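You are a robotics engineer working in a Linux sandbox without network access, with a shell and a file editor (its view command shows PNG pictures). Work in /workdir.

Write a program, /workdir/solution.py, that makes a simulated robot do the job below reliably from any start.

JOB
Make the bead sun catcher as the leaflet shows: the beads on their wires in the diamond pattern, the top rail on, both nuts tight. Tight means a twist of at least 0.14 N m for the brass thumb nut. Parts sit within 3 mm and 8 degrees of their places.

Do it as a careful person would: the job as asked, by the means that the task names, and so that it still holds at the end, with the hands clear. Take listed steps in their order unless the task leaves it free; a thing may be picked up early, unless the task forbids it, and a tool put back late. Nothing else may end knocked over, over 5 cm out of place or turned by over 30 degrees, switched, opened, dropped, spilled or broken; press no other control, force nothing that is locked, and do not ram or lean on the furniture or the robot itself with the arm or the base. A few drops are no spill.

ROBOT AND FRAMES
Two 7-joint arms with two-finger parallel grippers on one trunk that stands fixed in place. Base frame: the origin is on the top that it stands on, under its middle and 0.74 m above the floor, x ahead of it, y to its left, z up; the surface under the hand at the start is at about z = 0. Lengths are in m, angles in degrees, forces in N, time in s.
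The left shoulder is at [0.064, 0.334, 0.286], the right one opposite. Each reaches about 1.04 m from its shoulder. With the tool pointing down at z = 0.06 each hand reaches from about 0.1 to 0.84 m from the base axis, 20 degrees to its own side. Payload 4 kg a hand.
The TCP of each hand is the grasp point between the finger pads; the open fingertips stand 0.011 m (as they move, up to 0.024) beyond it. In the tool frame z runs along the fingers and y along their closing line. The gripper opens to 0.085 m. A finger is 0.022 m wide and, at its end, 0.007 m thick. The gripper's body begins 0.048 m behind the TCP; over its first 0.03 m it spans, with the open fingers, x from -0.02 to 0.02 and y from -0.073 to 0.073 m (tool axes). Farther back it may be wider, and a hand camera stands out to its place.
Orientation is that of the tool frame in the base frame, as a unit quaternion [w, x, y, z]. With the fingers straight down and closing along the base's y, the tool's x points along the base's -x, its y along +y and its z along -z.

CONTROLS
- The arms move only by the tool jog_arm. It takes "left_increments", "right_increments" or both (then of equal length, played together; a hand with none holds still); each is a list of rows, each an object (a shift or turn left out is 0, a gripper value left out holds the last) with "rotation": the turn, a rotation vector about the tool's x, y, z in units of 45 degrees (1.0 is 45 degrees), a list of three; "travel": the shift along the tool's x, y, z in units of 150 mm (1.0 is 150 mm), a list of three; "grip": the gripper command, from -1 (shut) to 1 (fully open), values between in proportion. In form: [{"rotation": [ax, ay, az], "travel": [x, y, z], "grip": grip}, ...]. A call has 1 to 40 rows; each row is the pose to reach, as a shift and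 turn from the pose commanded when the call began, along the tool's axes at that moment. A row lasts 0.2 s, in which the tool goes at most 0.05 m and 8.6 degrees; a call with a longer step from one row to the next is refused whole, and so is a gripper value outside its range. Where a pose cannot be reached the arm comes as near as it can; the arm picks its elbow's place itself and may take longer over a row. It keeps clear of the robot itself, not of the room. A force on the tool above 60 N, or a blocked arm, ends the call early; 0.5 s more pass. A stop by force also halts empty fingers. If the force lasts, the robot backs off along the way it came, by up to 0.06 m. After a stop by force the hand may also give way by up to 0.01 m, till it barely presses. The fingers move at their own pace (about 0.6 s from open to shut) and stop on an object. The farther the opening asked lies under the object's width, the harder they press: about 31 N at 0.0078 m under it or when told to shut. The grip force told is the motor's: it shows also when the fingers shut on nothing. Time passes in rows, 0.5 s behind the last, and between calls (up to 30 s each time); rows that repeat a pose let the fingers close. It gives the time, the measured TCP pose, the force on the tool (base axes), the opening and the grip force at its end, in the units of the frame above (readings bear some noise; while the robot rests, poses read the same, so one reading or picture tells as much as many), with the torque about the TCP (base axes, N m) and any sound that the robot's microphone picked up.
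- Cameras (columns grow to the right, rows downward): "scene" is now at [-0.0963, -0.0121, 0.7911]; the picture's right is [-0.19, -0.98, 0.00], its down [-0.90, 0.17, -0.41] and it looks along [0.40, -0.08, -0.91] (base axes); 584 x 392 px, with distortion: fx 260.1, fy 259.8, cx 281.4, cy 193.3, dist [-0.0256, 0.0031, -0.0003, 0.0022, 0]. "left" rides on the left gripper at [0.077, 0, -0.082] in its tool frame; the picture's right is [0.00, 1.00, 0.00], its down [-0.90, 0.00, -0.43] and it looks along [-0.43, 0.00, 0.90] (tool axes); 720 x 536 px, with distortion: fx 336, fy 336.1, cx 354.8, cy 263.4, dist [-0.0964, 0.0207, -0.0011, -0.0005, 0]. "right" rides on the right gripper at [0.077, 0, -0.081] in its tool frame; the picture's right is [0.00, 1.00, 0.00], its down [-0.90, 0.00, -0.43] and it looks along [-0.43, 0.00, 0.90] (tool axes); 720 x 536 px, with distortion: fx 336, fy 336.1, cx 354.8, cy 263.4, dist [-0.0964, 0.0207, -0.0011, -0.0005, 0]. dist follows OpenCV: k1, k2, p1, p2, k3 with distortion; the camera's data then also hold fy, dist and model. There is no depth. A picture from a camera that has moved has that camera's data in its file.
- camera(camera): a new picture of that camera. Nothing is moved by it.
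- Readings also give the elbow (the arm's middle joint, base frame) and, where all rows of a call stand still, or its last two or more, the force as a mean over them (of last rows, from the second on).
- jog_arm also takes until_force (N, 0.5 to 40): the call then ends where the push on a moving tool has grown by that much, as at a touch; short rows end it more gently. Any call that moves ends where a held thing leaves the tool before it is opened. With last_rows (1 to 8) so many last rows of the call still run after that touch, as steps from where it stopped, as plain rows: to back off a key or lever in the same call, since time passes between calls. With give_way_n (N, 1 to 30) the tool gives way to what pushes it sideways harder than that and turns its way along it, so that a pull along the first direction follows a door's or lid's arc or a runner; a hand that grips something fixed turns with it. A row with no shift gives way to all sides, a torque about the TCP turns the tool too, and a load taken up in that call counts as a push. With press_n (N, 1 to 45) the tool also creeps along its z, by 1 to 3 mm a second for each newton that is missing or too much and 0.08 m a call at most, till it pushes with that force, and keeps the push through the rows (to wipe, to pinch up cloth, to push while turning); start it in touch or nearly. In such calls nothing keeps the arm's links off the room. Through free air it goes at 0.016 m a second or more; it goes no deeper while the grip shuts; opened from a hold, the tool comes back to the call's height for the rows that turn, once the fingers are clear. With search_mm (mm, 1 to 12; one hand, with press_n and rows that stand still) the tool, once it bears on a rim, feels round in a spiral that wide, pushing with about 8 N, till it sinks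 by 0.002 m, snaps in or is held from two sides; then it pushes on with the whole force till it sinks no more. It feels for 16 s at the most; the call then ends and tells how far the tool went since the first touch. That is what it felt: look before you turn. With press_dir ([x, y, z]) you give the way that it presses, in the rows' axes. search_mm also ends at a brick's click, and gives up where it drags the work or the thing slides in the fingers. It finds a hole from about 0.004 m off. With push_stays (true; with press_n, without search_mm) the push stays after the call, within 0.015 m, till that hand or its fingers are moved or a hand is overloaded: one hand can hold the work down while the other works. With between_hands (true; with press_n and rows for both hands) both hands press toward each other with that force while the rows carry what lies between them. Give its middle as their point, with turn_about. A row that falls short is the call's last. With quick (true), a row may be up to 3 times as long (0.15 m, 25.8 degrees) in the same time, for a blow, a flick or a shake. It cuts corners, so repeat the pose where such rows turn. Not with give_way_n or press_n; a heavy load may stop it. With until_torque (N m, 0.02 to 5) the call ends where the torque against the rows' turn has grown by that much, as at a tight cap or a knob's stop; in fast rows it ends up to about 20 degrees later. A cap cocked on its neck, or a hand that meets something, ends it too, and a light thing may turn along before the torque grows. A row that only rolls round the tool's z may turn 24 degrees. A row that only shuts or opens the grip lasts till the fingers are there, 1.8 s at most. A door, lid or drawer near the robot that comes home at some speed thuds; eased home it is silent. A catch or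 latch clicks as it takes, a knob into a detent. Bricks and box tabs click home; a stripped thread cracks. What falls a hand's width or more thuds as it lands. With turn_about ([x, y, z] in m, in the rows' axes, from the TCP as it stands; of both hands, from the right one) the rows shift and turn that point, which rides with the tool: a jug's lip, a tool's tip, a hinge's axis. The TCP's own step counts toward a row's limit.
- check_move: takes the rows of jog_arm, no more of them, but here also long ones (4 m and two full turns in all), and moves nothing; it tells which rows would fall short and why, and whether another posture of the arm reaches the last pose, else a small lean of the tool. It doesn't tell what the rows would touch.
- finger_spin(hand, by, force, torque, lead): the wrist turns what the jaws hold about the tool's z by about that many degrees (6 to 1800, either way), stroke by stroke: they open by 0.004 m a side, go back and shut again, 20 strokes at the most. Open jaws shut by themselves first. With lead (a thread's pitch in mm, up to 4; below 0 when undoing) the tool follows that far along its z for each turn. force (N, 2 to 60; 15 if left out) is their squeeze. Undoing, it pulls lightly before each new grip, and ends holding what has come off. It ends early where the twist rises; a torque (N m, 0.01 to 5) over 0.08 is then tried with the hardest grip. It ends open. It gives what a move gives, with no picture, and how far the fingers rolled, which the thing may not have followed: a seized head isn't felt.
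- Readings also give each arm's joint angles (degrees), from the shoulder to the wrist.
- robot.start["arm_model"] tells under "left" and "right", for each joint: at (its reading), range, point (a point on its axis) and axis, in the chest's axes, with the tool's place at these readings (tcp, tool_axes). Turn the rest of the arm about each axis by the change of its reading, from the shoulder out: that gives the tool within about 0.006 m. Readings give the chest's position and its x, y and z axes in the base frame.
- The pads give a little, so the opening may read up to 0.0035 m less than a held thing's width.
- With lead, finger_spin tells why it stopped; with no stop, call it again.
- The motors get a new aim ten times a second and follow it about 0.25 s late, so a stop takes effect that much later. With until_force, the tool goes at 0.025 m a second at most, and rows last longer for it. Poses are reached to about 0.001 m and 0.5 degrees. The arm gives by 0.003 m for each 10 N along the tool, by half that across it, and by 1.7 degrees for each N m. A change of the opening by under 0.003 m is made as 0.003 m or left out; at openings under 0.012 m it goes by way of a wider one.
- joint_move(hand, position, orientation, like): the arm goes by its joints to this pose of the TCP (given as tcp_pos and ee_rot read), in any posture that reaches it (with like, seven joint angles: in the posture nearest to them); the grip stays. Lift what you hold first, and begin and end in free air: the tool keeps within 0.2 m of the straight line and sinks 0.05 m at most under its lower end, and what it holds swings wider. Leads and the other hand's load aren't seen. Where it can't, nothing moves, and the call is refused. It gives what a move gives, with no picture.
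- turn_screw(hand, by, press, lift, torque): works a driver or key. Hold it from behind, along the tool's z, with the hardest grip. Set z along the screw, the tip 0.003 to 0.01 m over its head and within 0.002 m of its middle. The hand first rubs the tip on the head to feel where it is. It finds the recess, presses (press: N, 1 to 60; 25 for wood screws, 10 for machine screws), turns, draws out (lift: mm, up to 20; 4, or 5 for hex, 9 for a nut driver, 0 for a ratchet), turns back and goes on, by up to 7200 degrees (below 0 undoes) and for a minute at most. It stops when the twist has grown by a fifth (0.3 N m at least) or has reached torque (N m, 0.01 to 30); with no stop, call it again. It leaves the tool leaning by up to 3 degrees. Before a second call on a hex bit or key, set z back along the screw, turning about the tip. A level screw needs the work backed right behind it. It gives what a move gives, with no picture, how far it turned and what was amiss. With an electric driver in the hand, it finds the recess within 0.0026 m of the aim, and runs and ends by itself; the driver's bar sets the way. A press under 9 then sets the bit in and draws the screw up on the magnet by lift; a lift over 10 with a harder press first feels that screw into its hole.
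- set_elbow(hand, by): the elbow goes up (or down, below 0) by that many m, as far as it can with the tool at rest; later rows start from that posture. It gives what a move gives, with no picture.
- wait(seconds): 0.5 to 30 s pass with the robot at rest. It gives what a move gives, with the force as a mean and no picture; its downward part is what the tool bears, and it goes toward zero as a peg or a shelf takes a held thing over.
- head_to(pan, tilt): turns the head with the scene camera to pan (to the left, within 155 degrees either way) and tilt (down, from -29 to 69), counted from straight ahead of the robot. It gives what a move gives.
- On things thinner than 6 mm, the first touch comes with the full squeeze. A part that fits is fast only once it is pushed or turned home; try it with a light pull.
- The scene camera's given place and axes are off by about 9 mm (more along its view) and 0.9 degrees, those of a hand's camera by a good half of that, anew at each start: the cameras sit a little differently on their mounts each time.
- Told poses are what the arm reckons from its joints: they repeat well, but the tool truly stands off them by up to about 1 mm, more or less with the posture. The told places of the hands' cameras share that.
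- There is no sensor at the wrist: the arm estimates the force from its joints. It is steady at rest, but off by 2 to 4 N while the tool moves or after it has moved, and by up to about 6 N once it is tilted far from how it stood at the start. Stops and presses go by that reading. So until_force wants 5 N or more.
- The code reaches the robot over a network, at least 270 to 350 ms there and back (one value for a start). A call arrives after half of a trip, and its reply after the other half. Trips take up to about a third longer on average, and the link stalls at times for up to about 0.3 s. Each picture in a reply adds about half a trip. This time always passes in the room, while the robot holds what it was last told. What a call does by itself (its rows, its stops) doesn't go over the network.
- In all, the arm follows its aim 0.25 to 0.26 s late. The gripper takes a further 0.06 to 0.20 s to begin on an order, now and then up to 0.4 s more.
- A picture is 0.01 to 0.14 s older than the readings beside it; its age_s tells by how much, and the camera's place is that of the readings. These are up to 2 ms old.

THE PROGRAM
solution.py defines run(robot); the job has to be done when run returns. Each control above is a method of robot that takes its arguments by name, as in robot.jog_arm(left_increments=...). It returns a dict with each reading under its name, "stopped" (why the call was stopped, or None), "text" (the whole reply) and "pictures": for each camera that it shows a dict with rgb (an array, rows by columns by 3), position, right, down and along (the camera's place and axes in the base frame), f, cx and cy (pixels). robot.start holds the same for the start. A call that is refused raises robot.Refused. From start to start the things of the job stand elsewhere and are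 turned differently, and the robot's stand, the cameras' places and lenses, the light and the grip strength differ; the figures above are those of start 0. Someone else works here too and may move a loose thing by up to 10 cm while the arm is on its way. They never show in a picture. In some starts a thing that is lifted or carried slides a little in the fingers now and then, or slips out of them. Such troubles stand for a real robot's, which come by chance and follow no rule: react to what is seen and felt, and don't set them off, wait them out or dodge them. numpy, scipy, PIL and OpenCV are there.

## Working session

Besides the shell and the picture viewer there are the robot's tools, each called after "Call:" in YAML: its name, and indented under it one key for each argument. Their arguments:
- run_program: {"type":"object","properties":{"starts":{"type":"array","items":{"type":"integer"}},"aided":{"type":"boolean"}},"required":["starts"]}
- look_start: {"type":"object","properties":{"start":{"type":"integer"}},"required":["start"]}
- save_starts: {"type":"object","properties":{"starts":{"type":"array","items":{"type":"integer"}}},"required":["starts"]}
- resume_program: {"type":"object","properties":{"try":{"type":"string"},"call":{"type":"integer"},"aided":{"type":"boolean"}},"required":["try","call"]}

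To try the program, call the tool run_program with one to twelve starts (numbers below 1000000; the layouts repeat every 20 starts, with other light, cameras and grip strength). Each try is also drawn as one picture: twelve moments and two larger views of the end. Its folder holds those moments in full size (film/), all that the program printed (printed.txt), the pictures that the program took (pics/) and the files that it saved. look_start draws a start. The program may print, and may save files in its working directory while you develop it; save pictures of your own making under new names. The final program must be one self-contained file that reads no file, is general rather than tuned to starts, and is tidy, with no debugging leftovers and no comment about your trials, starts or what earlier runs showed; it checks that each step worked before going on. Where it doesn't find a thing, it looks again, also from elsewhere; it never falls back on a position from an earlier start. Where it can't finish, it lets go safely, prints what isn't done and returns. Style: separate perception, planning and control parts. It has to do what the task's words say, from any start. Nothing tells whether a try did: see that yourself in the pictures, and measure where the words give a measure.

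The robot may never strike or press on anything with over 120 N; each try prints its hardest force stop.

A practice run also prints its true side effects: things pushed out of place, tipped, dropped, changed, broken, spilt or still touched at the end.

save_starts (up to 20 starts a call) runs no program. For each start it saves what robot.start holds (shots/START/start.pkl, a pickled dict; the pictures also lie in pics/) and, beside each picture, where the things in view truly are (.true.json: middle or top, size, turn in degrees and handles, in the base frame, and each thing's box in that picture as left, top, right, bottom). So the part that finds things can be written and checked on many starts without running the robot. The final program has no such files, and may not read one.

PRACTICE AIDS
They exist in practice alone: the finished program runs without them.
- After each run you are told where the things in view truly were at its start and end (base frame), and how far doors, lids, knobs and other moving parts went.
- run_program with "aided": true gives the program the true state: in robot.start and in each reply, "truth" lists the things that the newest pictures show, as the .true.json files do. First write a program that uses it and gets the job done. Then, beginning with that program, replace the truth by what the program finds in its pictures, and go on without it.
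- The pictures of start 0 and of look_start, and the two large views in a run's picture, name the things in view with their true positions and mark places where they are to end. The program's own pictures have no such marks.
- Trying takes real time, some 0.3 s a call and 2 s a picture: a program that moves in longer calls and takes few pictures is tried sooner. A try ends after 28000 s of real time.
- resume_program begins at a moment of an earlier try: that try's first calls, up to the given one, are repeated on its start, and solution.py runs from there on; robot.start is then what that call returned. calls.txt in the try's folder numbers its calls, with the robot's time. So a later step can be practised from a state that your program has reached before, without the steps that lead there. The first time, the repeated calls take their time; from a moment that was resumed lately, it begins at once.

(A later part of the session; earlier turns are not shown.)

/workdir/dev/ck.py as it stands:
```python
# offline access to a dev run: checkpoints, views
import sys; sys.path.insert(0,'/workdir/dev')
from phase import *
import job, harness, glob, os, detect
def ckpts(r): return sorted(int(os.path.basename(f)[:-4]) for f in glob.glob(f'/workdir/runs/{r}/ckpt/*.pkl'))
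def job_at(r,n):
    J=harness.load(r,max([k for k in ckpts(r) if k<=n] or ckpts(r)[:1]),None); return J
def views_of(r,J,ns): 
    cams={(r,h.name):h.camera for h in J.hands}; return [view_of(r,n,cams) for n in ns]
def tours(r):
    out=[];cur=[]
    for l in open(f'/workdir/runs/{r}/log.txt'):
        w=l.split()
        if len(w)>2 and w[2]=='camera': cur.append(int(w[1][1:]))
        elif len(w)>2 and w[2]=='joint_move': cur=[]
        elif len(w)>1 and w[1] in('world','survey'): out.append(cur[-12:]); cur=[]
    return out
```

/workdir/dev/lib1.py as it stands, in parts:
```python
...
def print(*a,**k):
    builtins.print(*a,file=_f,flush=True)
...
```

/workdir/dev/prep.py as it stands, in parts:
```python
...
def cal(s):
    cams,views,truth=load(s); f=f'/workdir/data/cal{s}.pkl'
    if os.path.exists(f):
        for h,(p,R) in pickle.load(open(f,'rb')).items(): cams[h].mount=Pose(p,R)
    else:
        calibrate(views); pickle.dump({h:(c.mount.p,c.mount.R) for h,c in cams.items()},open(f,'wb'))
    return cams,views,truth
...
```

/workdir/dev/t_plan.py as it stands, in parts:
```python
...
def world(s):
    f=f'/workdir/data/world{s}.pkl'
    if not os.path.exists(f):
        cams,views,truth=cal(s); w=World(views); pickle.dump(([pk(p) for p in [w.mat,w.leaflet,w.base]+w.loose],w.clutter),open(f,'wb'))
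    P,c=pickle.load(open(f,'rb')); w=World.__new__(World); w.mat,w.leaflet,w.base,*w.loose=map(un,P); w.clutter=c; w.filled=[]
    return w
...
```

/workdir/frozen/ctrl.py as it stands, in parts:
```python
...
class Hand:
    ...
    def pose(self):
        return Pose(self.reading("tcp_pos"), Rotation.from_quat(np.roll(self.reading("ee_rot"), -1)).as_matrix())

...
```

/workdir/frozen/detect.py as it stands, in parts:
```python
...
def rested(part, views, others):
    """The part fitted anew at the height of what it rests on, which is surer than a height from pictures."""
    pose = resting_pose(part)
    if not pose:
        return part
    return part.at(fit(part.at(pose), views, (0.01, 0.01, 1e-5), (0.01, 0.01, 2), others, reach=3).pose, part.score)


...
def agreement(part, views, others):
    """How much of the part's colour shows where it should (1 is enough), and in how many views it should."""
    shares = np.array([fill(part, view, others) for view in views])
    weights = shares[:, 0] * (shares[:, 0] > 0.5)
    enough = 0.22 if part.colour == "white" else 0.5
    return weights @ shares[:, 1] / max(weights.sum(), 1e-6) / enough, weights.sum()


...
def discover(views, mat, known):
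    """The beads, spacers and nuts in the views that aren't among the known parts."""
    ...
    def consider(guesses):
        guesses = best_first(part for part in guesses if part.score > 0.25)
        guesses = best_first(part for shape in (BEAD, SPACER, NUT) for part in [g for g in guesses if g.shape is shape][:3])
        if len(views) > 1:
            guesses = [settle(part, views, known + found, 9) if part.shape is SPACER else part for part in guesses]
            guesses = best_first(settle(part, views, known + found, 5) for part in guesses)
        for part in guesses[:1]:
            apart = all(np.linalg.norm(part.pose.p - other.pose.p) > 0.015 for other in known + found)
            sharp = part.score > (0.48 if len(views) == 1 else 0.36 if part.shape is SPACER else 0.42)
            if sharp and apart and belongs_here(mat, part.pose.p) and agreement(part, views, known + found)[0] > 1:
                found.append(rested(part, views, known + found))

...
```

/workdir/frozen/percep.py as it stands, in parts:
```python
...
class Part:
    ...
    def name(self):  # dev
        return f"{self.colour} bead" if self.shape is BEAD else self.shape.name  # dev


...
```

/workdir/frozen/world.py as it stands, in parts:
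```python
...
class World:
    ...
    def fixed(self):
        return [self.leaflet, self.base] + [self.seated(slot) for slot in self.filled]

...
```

View /workdir/v/a.png

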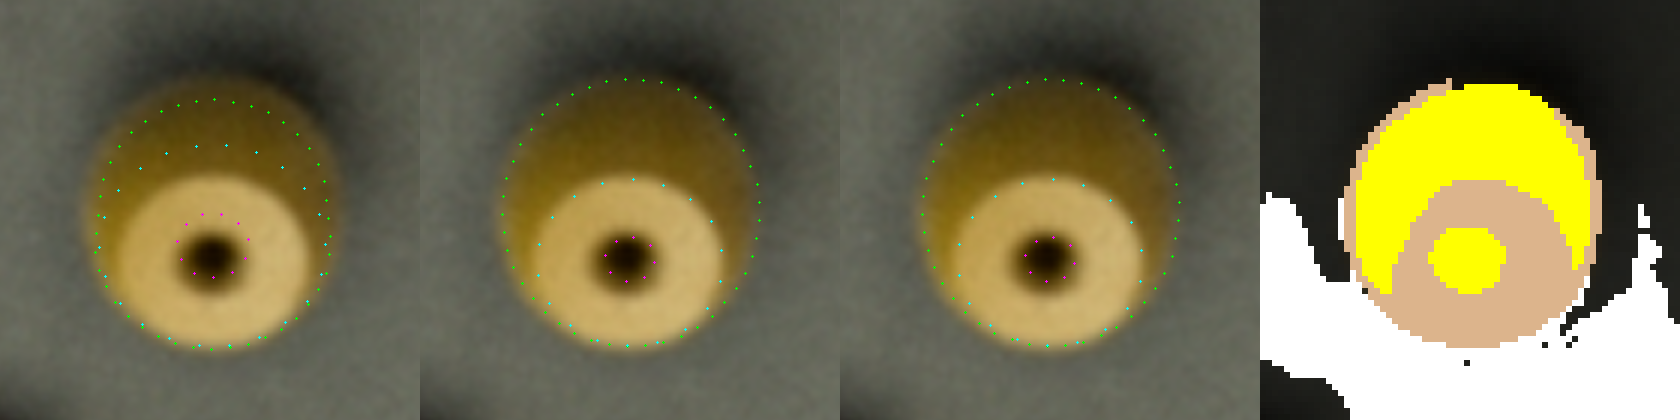

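```bash
cd /workdir/dev; cat > /tmp/c.py <<'E'
import sys,inspect; sys.path.insert(0,'/workdir/dev')
from ck import *
import t_plan, re
src=inspect.getsource(detect.discover).replace("sharp = part.score > (0.48 if len(views) == 1 else 0.36 if part.shape is SPACER else 0.42)","sharp = part.score > 0.25").replace("known + found)[0] > 1:","known + found)[0] > 0.6:").replace("found.append(rested(part, views, known + found))","a=agreement(part, views, known + found); found.append(rested(part, views, known + found)); found[-1].a=a")
exec(src,detect.__dict__)
def report(tag,views,w,ref):
    known=w.fixed()+[p for p in ref if p.shape is RAIL]; t=time.time()
    F=detect.discover(views,w.mat,known); T=[];X=[]
    for p in F: (T if any(np.linalg.norm(p.pose.p-q.pose.p)<0.012 and p.tone==q.tone for q in ref) else X).append(p)
    d=lambda p:'%s %.2f/%.1f/%.1f'%(p.name.replace(' bead',''),p.score,*p.a)
    miss=[q.name for q in ref if q.shape is not RAIL and not any(np.linalg.norm(p.pose.p-q.pose.p)<0.012 and p.tone==q.tone for p in F)]
    print(tag,'%.0fs'%(time.time()-t),'LOW',[d(p) for p in sorted(T,key=lambda p:p.score+0.2*min(p.a[0],2))[:2]],'FALSE',[d(p)+'(%.2f %.2f)'%tuple(p.pose.p[:2]) for p in X],'MISS',miss,flush=True)
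if sys.argv[1]=='a':
  for s in range(0,20):
    w=t_plan.world(s); cams,views,truth=t_plan.cal(s); report(s,views,w,w.loose)
else:
  for r in sorted(glob.glob('/workdir/runs/01[56]*')):
    r=os.path.basename(r); first=job_at(r,0).world.loose
    for k,ns in enumerate(tours(r)):
        if r=='015_start3' and k==3: continue
        J=job_at(r,ns[-1]); report(r+':%d'%k,views_of(r,J,ns),J.world,J.world.loose)
E
python /tmp/c.py a > /tmp/a.txt 2>&1 & python /tmp/c.py b > /tmp/b.txt 2>&1; wait; cat /tmp/a.txt /tmp/b.txt | tr -d "'" | cut -c1-260
```

```text
0 10s LOW [orange 0.50/1.3/5.0, spacer 0.48/1.8/5.4] FALSE [] MISS []
1 8s LOW [orange 0.48/1.6/5.0, spacer 0.49/1.7/5.0] FALSE [spacer 0.33/0.7/2.0(0.23 0.54)] MISS []
2 10s LOW [orange 0.60/1.2/5.0, red 0.45/2.0/4.8] FALSE [spacer 0.30/0.7/4.9(0.23 0.44)] MISS []
3 9s LOW [orange 0.57/1.5/5.0, green 0.54/1.7/4.8] FALSE [spacer 0.30/0.8/3.4(0.23 0.49)] MISS []
4 9s LOW [spacer 0.49/1.7/2.5, green 0.52/1.7/6.4] FALSE [] MISS []
5 11s LOW [orange 0.29/1.5/5.0, green 0.57/1.5/5.0] FALSE [spacer 0.29/0.6/5.0(0.23 0.39)] MISS []
6 10s LOW [yellow 0.44/1.7/4.0, white 0.41/4.3/3.6] FALSE [spacer 0.29/0.7/3.6(0.23 0.49)] MISS []
7 10s LOW [spacer 0.39/1.7/4.0, spacer 0.57/1.3/5.0] FALSE [] MISS []
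8 10s LOW [spacer 0.32/1.7/5.0, green 0.44/1.6/5.4] FALSE [spacer 0.25/0.6/2.9(0.24 0.49)] MISS []
9 11s LOW [orange 0.55/1.5/5.0, green 0.56/1.5/5.0] FALSE [] MISS []
10 9s LOW [nut 0.53/1.5/5.0, blue 0.44/2.0/2.7] FALSE [spacer 0.31/0.9/1.0(0.24 0.55), white 0.30/3.8/0.7(0.23 0.59)] MISS []
11 9s LOW [red 0.43/1.2/4.0, nut 0.31/1.8/7.0] FALSE [] MISS []
12 9s LOW [blue 0.37/2.0/4.6, orange 0.49/1.5/5.0] FALSE [] MISS []
13 10s LOW [orange 0.52/1.3/5.0, nut 0.52/1.4/6.0] FALSE [spacer 0.30/0.9/2.1(0.23 0.49)] MISS []
14 9s LOW [spacer 0.43/1.5/4.0, orange 0.48/1.4/5.0] FALSE [spacer 0.26/0.9/3.7(0.24 0.49)] MISS []
15 9s LOW [spacer 0.46/1.1/4.2, orange 0.51/1.7/5.0] FALSE [] MISS []
16 8s LOW [spacer 0.47/1.2/2.5, spacer 0.39/1.9/2.9] FALSE [spacer 0.27/1.0/1.7(0.23 0.54)] MISS []
17 11s LOW [orange 0.27/1.3/5.0, blue 0.42/1.6/5.0] FALSE [] MISS []
18 11s LOW [nut 0.30/1.6/4.6, spacer 0.49/1.6/2.0] FALSE [red 0.31/1.6/5.9(0.18 0.16)] MISS [red bead]
19 9s LOW [nut 0.46/1.6/4.0, orange 0.48/1.7/5.0] FALSE [] MISS []
015_start0:0 10s LOW [spacer 0.31/1.8/5.0, orange 0.50/1.3/5.0] FALSE [] MISS []
015_start3:0 9s LOW [orange 0.51/1.5/5.0, red 0.47/1.9/5.0] FALSE [spacer 0.27/0.7/3.3(0.24 0.48)] MISS []
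015_start3:1 5s LOW [orange 0.48/1.4/6.0, spacer 0.42/1.9/5.7] FALSE [spacer 0.25/0.8/2.9(0.23 0.48)] MISS []
015_start3:2 4s LOW [orange 0.50/1.5/6.0, nut 0.50/1.6/6.0] FALSE [spacer 0.29/0.7/3.4(0.23 0.49)] MISS []
015_start4:0 9s LOW [orange 0.34/1.5/5.0, spacer 0.48/1.4/2.6] FALSE [] MISS []
015_start4:1 6s LOW [spacer 0.52/1.4/4.9, orange 0.53/1.5/6.0] FALSE [] MISS []
015_start7:0 9s LOW [spacer 0.43/1.6/3.9, spacer 0.55/1.2/5.0] FALSE [] MISS []
016_start21:0 8s LOW [spacer 0.43/1.8/3.6, spacer 0.50/1.5/5.0] FALSE [] MISS []
016_start21:1 3s LOW [green 0.44/1.9/5.9, nut 0.45/2.0/3.0] FALSE [] MISS []
016_start21:2 3s LOW [orange 0.50/1.7/5.0, green 0.50/1.8/7.0] FALSE [] MISS []
016_start22:0 11s LOW [orange 0.49/1.2/5.0, red 0.36/1.9/5.7] FALSE [spacer 0.28/0.7/5.0(0.23 0.44)] MISS []
016_start22:1 8s LOW [spacer 0.37/1.4/4.0, nut 0.50/1.5/4.0] FALSE [red 0.39/2.0/5.0(0.49 0.11), blue 0.38/2.0/2.5(0.14 -0.33), orange 0.40/1.5/7.0(0.34 0.24), spacer 0.29/0.8/5.7(0.23 0.44)] MISS []
016_start22:2 6s LOW [orange 0.51/1.1/5.0, spacer 0.43/1.6/4.0] FALSE [red 0.41/2.0/4.9(0.49 0.11)] MISS []
016_start22:3 6s LOW [nut 0.47/1.5/4.0, green 0.48/1.6/5.0] FALSE [orange 0.41/1.5/7.0(0.34 0.24), spacer 0.29/0.8/5.8(0.23 0.44), spacer 0.36/1.4/4.0(0.45 -0.18)] MISS []
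016_start22:4 5s LOW [spacer 0.42/1.7/4.0, orange 0.53/1.2/5.0] FALSE [spacer 0.31/0.6/5.0(0.23 0.44)] MISS []
016_start26:0 10s LOW [spacer 0.34/1.8/3.6, orange 0.45/1.5/5.0] FALSE [] MISS []
016_start28:0 10s LOW [spacer 0.47/1.6/5.0, spacer 0.47/1.7/4.7] FALSE [] MISS []
```

```bash
cd /workdir && ls && ls dev && wc -l dev/*.py && cat dev/stub.sh && cat dev/build.py
```

```text
bak
data
dev
frozen
mont.py
pics
runs
shots
solution.py
start0
v
__pycache__
build.py
ck.py
ctrl.py
data.py
detect.py
devlog.py
digest.sh
dims.py
geo.py
harness.py
job.py
kin0.py
lib0.py
lib1.py
model.py
ortho.py
percep.py
phase.py
plan.py
prep.py
shots.py
show.py
stub.sh
t_disc.py
t_plan.py
t_top.py
world.py
    15 dev/build.py
    17 dev/ck.py
   168 dev/ctrl.py
    35 dev/data.py
   400 dev/detect.py
    31 dev/devlog.py
    18 dev/dims.py
   133 dev/geo.py
    18 dev/harness.py
   371 dev/job.py
    23 dev/kin0.py
    42 dev/lib0.py
    51 dev/lib1.py
   130 dev/model.py
    18 dev/ortho.py
   258 dev/percep.py
    23 dev/phase.py
   460 dev/plan.py
    11 dev/prep.py
    14 dev/shots.py
     7 dev/show.py
    25 dev/t_disc.py
    32 dev/t_plan.py
     8 dev/t_top.py
   143 dev/world.py
  2451 total
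#!/bin/bash
# freeze the dev code and make solution.py a logging stub on it
rm -rf /workdir/frozen; mkdir /workdir/frozen; cp /workdir/dev/{geo,model,percep,detect,world,plan,ctrl,job,devlog,harness}.py /workdir/frozen
cat > /workdir/solution.py <<'F'
import sys; sys.path.insert(0,'/workdir/frozen')
from job import *
F
import re,sys
D='/workdir/dev/'
out='''"""Builds the bead sun catcher.

Perception fits models of the kit's parts to the pictures of the hands' cameras. Planning picks the
hand, the grip and the way of letting go that keep the fingers clear of everything. Control plays the
moves and feels for touches. The job follows the leaflet's steps and checks each part before the next.
"""
'''
for k,f in enumerate('geo model percep detect world plan ctrl job'.split()):
    lines=[l for l in open(D+f+'.py').read().split('\n') if not l.rstrip().endswith('# dev')]
    out+=('' if k==0 else '\n\n')+'\n'.join(lines).strip('\n')+'\n'
out=re.sub(r'\n{4,}','\n\n\n',out)
open(sys.argv[1] if len(sys.argv)>1 else '/workdir/solution.py','w').write(out)
print(len(out.split('\n')),'lines; longest',max(map(len,out.split('\n'))))
```

```bash
cd /workdir && cat dev/geo.py dev/model.py dev/percep.py
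```

```text
import functools
import itertools

import cv2
import numpy as np
from scipy.optimize import least_squares
from scipy.spatial import ConvexHull
from scipy.spatial.transform import Rotation
from devlog import note  # dev

# ======================================================================================
# Geometry
# ======================================================================================

UP = np.array([0.0, 0.0, 1.0])


def unit(v):
    return v / np.sqrt((v * v).sum(-1, keepdims=True))


def cross(a, b):
    return a[..., [1, 2, 0]] * b[..., [2, 0, 1]] - a[..., [2, 0, 1]] * b[..., [1, 2, 0]]


def turn(vector, degrees=1.0):
    """Rotation matrix about a vector, by its length times the given degrees."""
    return cv2.Rodrigues(np.radians(degrees) * np.asarray(vector, float))[0]


def angle_between(a, b):
    return np.degrees(np.arccos(np.clip(unit(a) @ unit(b), -1, 1)))


def heading(v):
    return np.degrees(np.arctan2(v[1], v[0]))


def level(degrees):
    """Horizontal unit vector with the given heading."""
    return np.array([np.cos(np.radians(degrees)), np.sin(np.radians(degrees)), 0.0])


def wrap(degrees):
    return (degrees + 180) % 360 - 180


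class Pose:
    """A rigid motion: the place p and the axes R (columns) of a frame."""

    def __init__(self, p=(0, 0, 0), R=None):
        self.p = np.array(p, float)
        self.R = np.eye(3) if R is None else R

    def __call__(self, points):
        return np.asarray(points) @ self.R.T + self.p

    def __matmul__(self, other):
        return Pose(self(other.p), self.R @ other.R)

    def inverse(self):
        return Pose(-self.R.T @ self.p, self.R.T)

    def shifted(self, shift):
        return Pose(self.p + shift, self.R)

    @property
    def axis(self):
        return self.R[:, 2]


def along(place, axis):
    """Pose of a round thing whose z lies along the axis."""
    z = unit(np.asarray(axis, float))
    y = unit(np.cross(z, [1, 0, 0] if abs(z[2]) > 0.7 else -UP))
    return Pose(place, np.stack([np.cross(y, z), y, z], 1))


def ring(radius, z, count=24, x=0.0):
    a = np.arange(count) * 2 * np.pi / count
    return np.stack([x + radius * np.cos(a), radius * np.sin(a), np.full(count, z)], 1)


class Convex:
    """A convex body, kept as its corners and as its faces' planes."""

    def __init__(self, points):
        self.points = np.asarray(points, float)
        self.hull = ConvexHull(self.points)
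        self.planes = np.unique(self.hull.equations.round(6), axis=0)
        self.middle = (self.points.min(0) + self.points.max(0)) / 2
        self.radius = np.linalg.norm(self.points - self.middle, axis=1).max()

    def coarse(self):
        return np.vstack([self.points, self.surface(0.03)])

    def distance(self, points):
        """How far the points lie outside the body, at the least."""
        return (points @ self.planes[:, :3].T + self.planes[:, 3]).max(1)

    def hides(self, eye, points, margin):
        """Which points lie behind the body, grown by the margin, as seen from the eye."""
        rays = points - eye
        to_middle = self.middle - eye
        aside = np.linalg.norm(np.cross(unit(rays), to_middle), axis=1)
        near = aside < self.radius + margin
        if near.any():
            rate = rays[near] @ self.planes[:, :3].T
            gap = margin - (self.planes[:, :3] @ eye + self.planes[:, 3])
            when = gap / np.where(np.abs(rate) < 1e-12, 1e-12, rate)
            enter = np.where(rate < 0, when, 0).max(1)
            near[near] = enter < np.where(rate >= 0, when, 1).min(1).clip(max=1)
        return near

    def surface(self, spacing):
        """Points spread over the body's surface."""
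        points = []
        for corners in self.points[self.hull.simplices]:
            n = int(np.linalg.norm(corners - np.roll(corners, 1, 0), axis=1).max() / spacing) + 1
            i, j = np.tril_indices(n + 1)
            points.append(np.stack([n - i, i - j, j], 1) @ corners / n)
        points = np.vstack(points)
        return points[np.unique(np.round(points / spacing), axis=0, return_index=True)[1]]


def box(xs, ys, zs):
    return Convex(list(itertools.product(xs, ys, zs)))


def lathe(profile, count=24, x=0.0):
    """A round body from (z, radius) pairs."""
    return Convex(np.vstack([ring(radius, z, count, x) for z, radius in profile]))
from geo import *  # dev

# ======================================================================================
# The kit and the hand (lengths in m; a part's origin is its middle, its z the bore)
# ======================================================================================

ROWS = (("blue", "white", "red", "white", "blue"),
        ("white", "red", "yellow", "red", "white"),
        ("blue", "white", "red", "white", "blue"))
WIRES = (-0.058, -0.029, 0.0, 0.029, 0.058)
POSTS = (-0.098, 0.098)
MAT_TOP, REST_HEIGHT = 0.010, 0.007
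BASE_HEIGHT, WIRE_LENGTH, POST_LENGTH = 0.024, 0.079, 0.092
BEAD_HEIGHT, SPACER_HEIGHT, RAIL_HEIGHT, NUT_HEIGHT = 0.022, 0.068, 0.012, 0.016


class Mark:
    """A closed line on a face: a hole's rim (dark inside) or the face's own border."""

    def __init__(self, points, normal, hole):
        self.points, self.normal, self.hole = points, np.array(normal, float), hole


class Shape:
    def __init__(self, name, bodies, marks):
        self.name, self.bodies, self.marks = name, bodies, marks
        self.points = np.vstack([body.points for body in bodies])
        self.radius = np.linalg.norm(self.points, axis=1).max()
        self.skin = np.vstack([body.surface(0.004) for body in bodies])


def end_marks(z, rim, bore, chamfer, x=0.0):
    """The marks of a bored end face; it faces the way of z's sign."""
    side = np.sign(z)
    marks = [Mark(ring(bore, z - side * chamfer, 16, x), side * UP, True)]
    return marks + ([Mark(ring(rim, z), side * UP, False)] if rim else [])


def face_mark(xs, ys, z):
    corners = [(xs[0], ys[0], z), (xs[1], ys[0], z), (xs[1], ys[1], z), (xs[0], ys[1], z)]
    return Mark(np.array(corners), np.sign(z + 1e-9) * UP, False)


def bead_shape():
    half, radius, flat, bore = BEAD_HEIGHT / 2, 0.012, 0.0082, 0.0022
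    body = lathe([(half * h, radius - (radius - flat) * h * h) for h in np.linspace(-1, 1, 7)])
    return Shape("bead", [body], end_marks(half, flat, bore, 0.001) + end_marks(-half, flat, bore, 0.001))


def spacer_shape():
    half, radius, flat, bore, bevel = SPACER_HEIGHT / 2, 0.0109, 0.0101, 0.0035, 0.0008
    body = lathe([(-half, flat), (bevel - half, radius), (half - bevel, radius), (half, flat)])
    return Shape("spacer", [body], end_marks(half, flat, bore, 0.001) + end_marks(-half, flat, bore, 0.001))


def nut_shape():
    """A knurled head on a narrower collar."""
    half, head, collar, under, bore, bevel = NUT_HEIGHT / 2, 0.0108, 0.0067, -0.0018, 0.0033, 0.0005
    bodies = [lathe([(under, head - bevel), (under + bevel, head), (half - bevel, head), (half, head - bevel)]),
              lathe([(-half, collar - bevel / 2), (bevel / 2 - half, collar), (under, collar)])]
    marks = end_marks(half, head - bevel, bore, bevel) + end_marks(-half, collar - bevel / 2, bore, bevel)
    return Shape("nut", bodies, marks)


def rail_shape():
    xs, ys, half = (-0.115, 0.115), (-0.014, 0.014), RAIL_HEIGHT / 2
    marks = []
    for z in (-half, half):
        marks.append(face_mark(xs, ys, z))
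        for x in WIRES + POSTS:
            marks += end_marks(z, 0, 0.0036 if x in POSTS else 0.0025, 0, x)
    return Shape("rail", [box(xs, ys, (-half, half))], marks)


def base_shape():
    """A block with five wires and two threaded posts. Its origin is the middle of its top face."""
    half, bevel, wire, post = np.array([0.12, 0.036, BASE_HEIGHT / 2]), 0.003, 0.0015, 0.0028
    corner = half - bevel + bevel * unit(np.array(list(itertools.product((0, 1), repeat=3))[1:]))
    bodies = [Convex(np.vstack([corner * signs for signs in itertools.product((-1, 1), repeat=3)]) - half * UP)]
    bodies += [lathe([(0, wire), (WIRE_LENGTH - 0.003, wire), (WIRE_LENGTH, 0.0003)], 10, x) for x in WIRES]
    bodies += [lathe([(0, post), (POST_LENGTH - 0.002, post), (POST_LENGTH, post - 0.001)], 12, x) for x in POSTS]
    return Shape("base", bodies, [])


def mat_shape():
    """The mat and the two rests on it. Its origin is the middle of its top, its y points to the robot."""
    xs, ys = (-0.31, 0.31), (-0.14, 0.14)
    rests = [box((x - 0.0045, x + 0.0045), (0.0655, 0.1145), (0, REST_HEIGHT)) for x in (-0.057, 0.057)]
    return Shape("mat", [box(xs, ys, (-MAT_TOP, 0))] + rests, [face_mark(xs, ys, 0.0)])


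def leaflet_shape():
    """A tent card. Its origin is the middle of its near foot, its y points to the robot."""
    profile = ((0, 0), (-0.13, 0.267), (-0.26, 0))
    return Shape("leaflet", [Convex([(x, y, z) for x in (-0.21, 0.21) for y, z in profile])], [])


BEAD, SPACER, NUT = bead_shape(), spacer_shape(), nut_shape()
RAIL, BASE, MAT, LEAFLET = rail_shape(), base_shape(), mat_shape(), leaflet_shape()

MAX_OPENING = 0.085
PAD_HALF_WIDTH = 0.011
CAMERA_MOUNT = Pose([0.077, 0, -0.0818], turn([0, 1, 0], -25.49) @ turn(UP, 90))


def fingertip(opening):
    """How far the fingertips stand beyond the TCP."""
    return np.sqrt(0.0575 ** 2 - (opening / 2 - 0.0057) ** 2) - 0.033


def finger_bodies(opening, travel=0.0):
    """The fingers in the tool frame, with the room they sweep in closing by the travel."""
    tip, face, bodies = fingertip(opening), opening / 2, []
    reach = fingertip(opening - travel)
    for side in (-1, 1):
        pad = [(face, reach), (face + 0.0075, reach), (face + 0.012, tip - 0.02),
               (face + 0.018, tip - 0.038), (face, tip - 0.038)]
        link = [(face, tip - 0.038), (face + 0.022, tip - 0.032), (0.073, -0.07), (0.07, -0.095), (0.008, -0.075)]
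        for outline, half in ((pad, PAD_HALF_WIDTH), (link, 0.0195)):
            bodies.append(Convex([(x, side * y, z) for x in (-half, half) for y, z in outline]))
    return bodies


HAND_BODIES = [box((-0.03, 0.03), (-0.04, 0.04), (-0.09, -0.062)),
               lathe([(-0.36, 0.048), (-0.145, 0.048), (-0.085, 0.04)], 12),
               box((-0.063, -0.03), (-0.024, 0.024), (-0.125, -0.085)),
               box((0.03, 0.094), (-0.032, 0.032), (-0.175, -0.14)),
               box((0.03, 0.1), (-0.016, 0.016), (-0.12, -0.074))]
ARM_FOOT = lathe([(0, 0.052), (0.36, 0.052)])
TRUNK_BODIES = [lathe([(0, 0.055), (0.045, 0.055)]), lathe([(0, 0.05), (0.12, 0.05)]), lathe([(0, 0.02), (0.7, 0.02)])]
from model import *  # dev

# ======================================================================================
# Perception: pictures
# ======================================================================================

WORK_AREA = ((0.03, 0.60), (-0.58, 0.60))
# hue range (degrees) and least chroma in the plane (log R/G, log G/B)
HUES = {"red": (-25, 24, 0.42), "orange": (42, 68, 0.8), "gold": (66, 100, 0.55), "green": (115, 175, 0.35),
        "blue": (205, 265, 0.33), "wood": (42, 80, 0.24), "brown": (10, 62, 0.26)}


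def in_work_area(points):
    (x0, x1), (y0, y1) = WORK_AREA
    return (points[..., 0] > x0) & (points[..., 0] < x1) & (points[..., 1] > y0) & (points[..., 1] < y1)


def disc(radius):
    return cv2.getStructuringElement(cv2.MORPH_ELLIPSE, (2 * radius + 1, 2 * radius + 1))


def sample(image, uv, interpolation=cv2.INTER_LINEAR):
    uv = np.asarray(uv, np.float32)
    flat = uv.reshape(len(uv), -1, 2)
    values = cv2.remap(image, flat, None, interpolation, borderMode=cv2.BORDER_REPLICATE)
    return values.reshape(uv.shape[:-1] + image.shape[2:])


class Camera:
    """A hand's camera: its lens, its place on the hand and its colour cast."""

    def __init__(self, picture):
        self.focal = np.array([picture["f"], picture.get("fy", picture["f"])], float)
        self.centre = np.array([picture["cx"], picture["cy"]], float)
        self.dist = np.array(picture.get("dist", np.zeros(5)), float)
        self.height, self.width = picture["rgb"].shape[:2]
        self.mount = CAMERA_MOUNT
        self.casts = []
        u, v = np.meshgrid(np.arange(0, self.width + 8, 8.0), np.arange(0, self.height + 8, 8.0))
        coarse = self.directions(np.stack([u, v], -1).reshape(-1, 2)).reshape(u.shape + (3,))
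        pixels = np.stack(np.meshgrid(np.arange(self.width), np.arange(self.height)), -1)
        self.rays = sample(coarse.astype(np.float32), pixels / 8)

    def pixels(self, points):
        """Where points, given in the camera's frame, show."""
        k1, k2, p1, p2, k3 = self.dist
        xy = points[..., :2] / np.maximum(points[..., 2:], 1e-3)
        x, y = xy[..., 0], xy[..., 1]
        r2 = np.minimum(x * x + y * y, 4)
        radial = 1 + r2 * (k1 + r2 * (k2 + r2 * k3))
        bent = np.stack([x * radial + 2 * p1 * x * y + p2 * (r2 + 2 * x * x),
                         y * radial + p1 * (r2 + 2 * y * y) + 2 * p2 * x * y], -1)
        return bent * self.focal + self.centre

    def directions(self, uv):
        rays = np.c_[(uv - self.centre) / self.focal, np.ones(len(uv))]
        for _ in range(12):
            rays[:, :2] += (uv - self.pixels(rays)) / self.focal
        return rays


class View:
    """One picture of a hand's camera, sorted into colours."""

    def __init__(self, camera, rgb, tool, opening):
        self.camera, self.tool = camera, tool
        self.fingers = finger_bodies(opening) + HAND_BODIES[:1]
        free = self.clear_of(()) > 0
        ground = free & in_work_area(self.ground(MAT_TOP))
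        ground = ground if ground.sum() > 1000 else free
        image = cv2.GaussianBlur(rgb.astype(np.float32), (0, 0), 0.6)
        typical = np.median(image[ground][::7], axis=0)
        if len(camera.casts) < 4:
            camera.casts.append(np.median(np.log((image[ground][::7] + 4) / (image[ground][::7, 1:2] + 4)), axis=0))
        image /= (np.exp(np.median(camera.casts, axis=0)) * typical[1]).astype(np.float32)
        self.light = image.mean(2)
        r, g, b = cv2.split(2 * np.sqrt(image + 0.1))
        self.features = cv2.merge([(r + g + b) / 3, 1.3 * (r - g), 1.3 * (g - b)])
        r, g, b = cv2.split(np.log(cv2.GaussianBlur(image, (0, 0), 0.8) + 0.06))
        self.tint = cv2.merge([r - g, g - b])
        self.masks = self._colour_masks()

    def clear_of(self, parts):
        """Mask of the pixels that show neither the fingers nor the parts."""
        mask = np.ones((self.camera.height, self.camera.width), np.uint8)
        for bodies, pose in [(self.fingers, self.tool)] + [(part.shape.bodies, part.pose) for part in parts]:
            for body in bodies:
                points = (self.pose.inverse() @ pose)(body.points if body.radius < 0.04 else body.coarse)
                uv = self.camera.pixels(points[points[:, 2] > 0.02])
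                if len(uv):
                    cv2.fillConvexPoly(mask, cv2.convexHull(uv.clip(-3000, 3000).astype(np.int32)), 0)
        return cv2.erode(mask, disc(3))

    def _colour_masks(self):
        chroma, hue = cv2.cartToPolar(self.tint[..., 0], self.tint[..., 1], angleInDegrees=True)
        masks = {name: ((hue - low) % 360 < high - low) & (chroma > least) for name, (low, high, least) in HUES.items()}
        small = cv2.morphologyEx(cv2.blur(self.light, (4, 4))[::4, ::4], cv2.MORPH_CLOSE, disc(2))
        around = cv2.resize(cv2.morphologyEx(small, cv2.MORPH_OPEN, disc(11)), self.light.shape[::-1])
        masks["wood"] &= (chroma < 0.95) & (self.light > 0.55)
        masks["brown"] &= (chroma < 0.95) & (self.light < 1.15) & (self.light > 0.1)
        masks["white"] = (chroma < 0.24) & (self.light > 1.22 * np.maximum(around, 0.7))
        masks["plain"] = chroma < 0.17
        return {name: mask.astype(np.uint8) for name, mask in masks.items()}

    @property
    def pose(self):
        return self.tool @ self.camera.mount

    def project(self, points):
        return self.camera.pixels(self.pose.inverse()(points))

    def inside(self, uv, border=2):
        return ((uv > border) & (uv < np.array([self.camera.width, self.camera.height]) - 1 - border)).all(-1)

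    def ground(self, z, uv=None):
        """Where the pixels' rays (by default all of them) meet the level z."""
        pose = self.pose
        rays = (self.camera.rays if uv is None else self.camera.directions(uv)) @ pose.R.T.astype(np.float32)
        return rays * (np.float32(z - pose.p[2]) / np.minimum(rays[..., 2:], -1e-3)) + pose.p.astype(np.float32)

    def scale(self, points):
        """Pixels per metre at the points."""
        return self.camera.focal[0] / np.maximum(self.pose.inverse()(points)[..., 2], 0.02)

    def sees(self, points, others=()):
        """Which points are in the picture and behind neither the fingers nor the other parts."""
        eye = self.pose.p
        seen = self.inside(self.project(points))
        for bodies, pose in [(self.fingers, self.tool)] + [(part.shape.bodies, part.pose) for part in others]:
            if seen.any():
                back = pose.inverse()
                for body in bodies:
                    seen &= ~body.hides(back(eye), back(points), 0.0008)
        return seen


# ======================================================================================
# Perception: fitting a shape to the edges in pictures
# ======================================================================================

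class Part:
    """A thing of the kit, where it is believed to be."""

    def __init__(self, shape, colour, pose, score=0.0):
        self.shape, self.colour, self.pose, self.score = shape, colour, pose, score
        self.close_looks = 0

    def at(self, pose, score=0.0):
        return Part(self.shape, self.colour, pose, score)

    @property
    def tone(self):
        return "gold" if self.colour == "yellow" else self.colour

    @property  # dev
    def name(self):  # dev
        return f"{self.colour} bead" if self.shape is BEAD else self.shape.name  # dev


def walk(points, uv, spacing):
    """Even steps along a closed line: the points, their pixels and the outward normals there."""
    ends, steps = np.roll(points, -1, 0), np.roll(uv, -1, 0) - uv
    lengths = np.linalg.norm(steps, axis=1) + 1e-9
    total = np.r_[0, np.cumsum(lengths)]
    count = int(np.clip(total[-1] / spacing, 8, 160))
    stations = (np.arange(count) + 0.5) * total[-1] / count
    k = np.searchsorted(total, stations) - 1
    share = ((stations - total[k]) / lengths[k])[:, None]
    winding = np.sign(np.sum(uv[:, 0] * steps[:, 1] - uv[:, 1] * steps[:, 0]))
    return points[k] + share * (ends[k] - points[k]), winding * steps[k, ::-1] * [1, -1] / lengths[k, None]


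OUTLINE, BORDER, HOLE = range(3)


def contour(part, view, others):
    """The part's visible lines: points in the world, their normals in the picture, their kinds."""
    to_camera = view.pose.inverse() @ part.pose
    eye = to_camera.inverse().p
    if to_camera.p[2] < 0.02:
        return np.zeros((0, 3)), np.zeros((0, 2)), np.zeros(0, int)
    lines = []
    for body in part.shape.bodies:
        seen = to_camera(body.points)
        flat = seen[:, :2] / np.maximum(seen[:, 2:], 0.01) * view.camera.focal
        hull = cv2.convexHull(flat.astype(np.float32), returnPoints=False)[:, 0]
        lines.append(walk(body.points[hull], flat[hull], 3) + (OUTLINE, body))
    for mark in part.shape.marks:
        if mark.normal @ unit(eye - mark.points.mean(0)) > (0.35 if mark.hole else 0.15):
            seen = to_camera(mark.points)
            flat = seen[:, :2] / np.maximum(seen[:, 2:], 0.01) * view.camera.focal
            lines.append(walk(mark.points, flat, 3 if mark.hole else 5) + (HOLE if mark.hole else BORDER, None))
    points, normals = (np.vstack([line[k] for line in lines]) for k in (0, 1))
    kinds = np.concatenate([np.full(len(line[0]), line[2]) for line in lines])
    keep = view.sees(part.pose(points), others)
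    if len(part.shape.bodies) > 1:
        for body in part.shape.bodies:
            foreign = np.concatenate([np.full(len(line[0]), line[3] is not body) for line in lines])
            keep &= ~(foreign & body.hides(eye, points, -0.0006))
    return part.pose(points[keep]), normals[keep], kinds[keep]


def edge_evidence(part, view, others, reach):
    """Across each visible line: where edges lie, how likely each is the part's, and how the line follows the pose."""
    points, normals, kinds = contour(part, view, others)
    if len(points) < 6:
        return None
    uv = view.project(points)
    offsets = np.arange(-reach - 2, reach + 2.1, 0.5)
    track = uv[:, None] + offsets[:, None] * normals[:, None]
    sideways = normals[:, None, ::-1] * [1, -1]
    profile = sum(sample(view.features, track + k * sideways) for k in (-1, 0, 1)) / 3
    slope = profile[:, 2:] - profile[:, :-2]
    strength = np.linalg.norm(slope, axis=2)
    before, here, after = strength[:, 2:-4], strength[:, 3:-3], strength[:, 4:-2]
    where = offsets[4:-4] + 0.25 * np.clip((after - before) / np.maximum(2 * here - before - after, 1e-6), -1, 1)
    likely = (here >= before) * (here > after) * here ** 2 / (here ** 2 + 0.07 ** 2)
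    own = sample(view.masks[part.tone], track, cv2.INTER_NEAREST)
    likely[kinds == OUTLINE] *= (0.55 + 0.45 * own[:, :-8] - 0.25 * own[:, 8:] * own[:, :-8])[kinds == OUTLINE]
    likely[kinds == HOLE] *= slope[kinds == HOLE, 3:-3, 0] > 0
    pull = np.stack([((view.project(points + 1e-4 * e) - uv) * normals).sum(1) / 1e-4 for e in np.eye(3)], 1)
    return where, likely, np.c_[pull, np.cross(points - part.pose.p, pull)]


def pose_change(old, new, axes=np.eye(3)):
    return np.r_[(new.p - old.p) @ axes, cv2.Rodrigues(new.R @ old.R.T)[0][:, 0] @ axes]


def stepped(pose, step):
    return Pose(pose.p + step[:3], turn(np.degrees(step[3:])) @ pose.R)


def snap_to_edges(evidence, prior, gone, reach):
    """The step that brings the lines onto their likeliest edges, and how well they then agree (0 to 1)."""
    where, likely, jacobian = (np.vstack(column) for column in zip(*evidence))
    step, rows = np.zeros(len(gone)), np.arange(len(where))
    for blur in np.geomspace(reach * 0.7, max(reach * 0.2, 0.6), 5):
        weights = likely * np.exp(-0.5 * ((where - (jacobian @ step)[:, None]) / blur) ** 2)
        best = weights.argmax(1)
        weight = weights[rows, best]
        weighted = jacobian.T * weight / (1 + blur) ** 2
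        step = np.linalg.solve(weighted @ jacobian + prior, weighted @ where[rows, best] - prior @ gone)
    return step, weight.sum() / (len(weight) + 4)


def fit(part, views, shift, tilt, others=(), reach=4, axes=np.eye(3)):
    """Move the part onto its edges in the views. It may go by about shift (m) and tilt (degrees) along the axes."""
    frame = np.kron(np.eye(2), axes)
    prior = frame @ np.diag(1 / np.r_[shift, np.radians(tilt)] ** 2) @ frame.T
    start = part.pose
    others = [other for other in others if other is not part]
    for wide in (reach, max(reach / 2, 2), 2):
        evidence = [edges for edges in (edge_evidence(part, view, others, wide) for view in views) if edges]
        if not evidence:
            return part.at(part.pose)
        step, score = snap_to_edges(evidence, prior, pose_change(start, part.pose), wide)
        part = part.at(stepped(part.pose, step), score)
    return part
```

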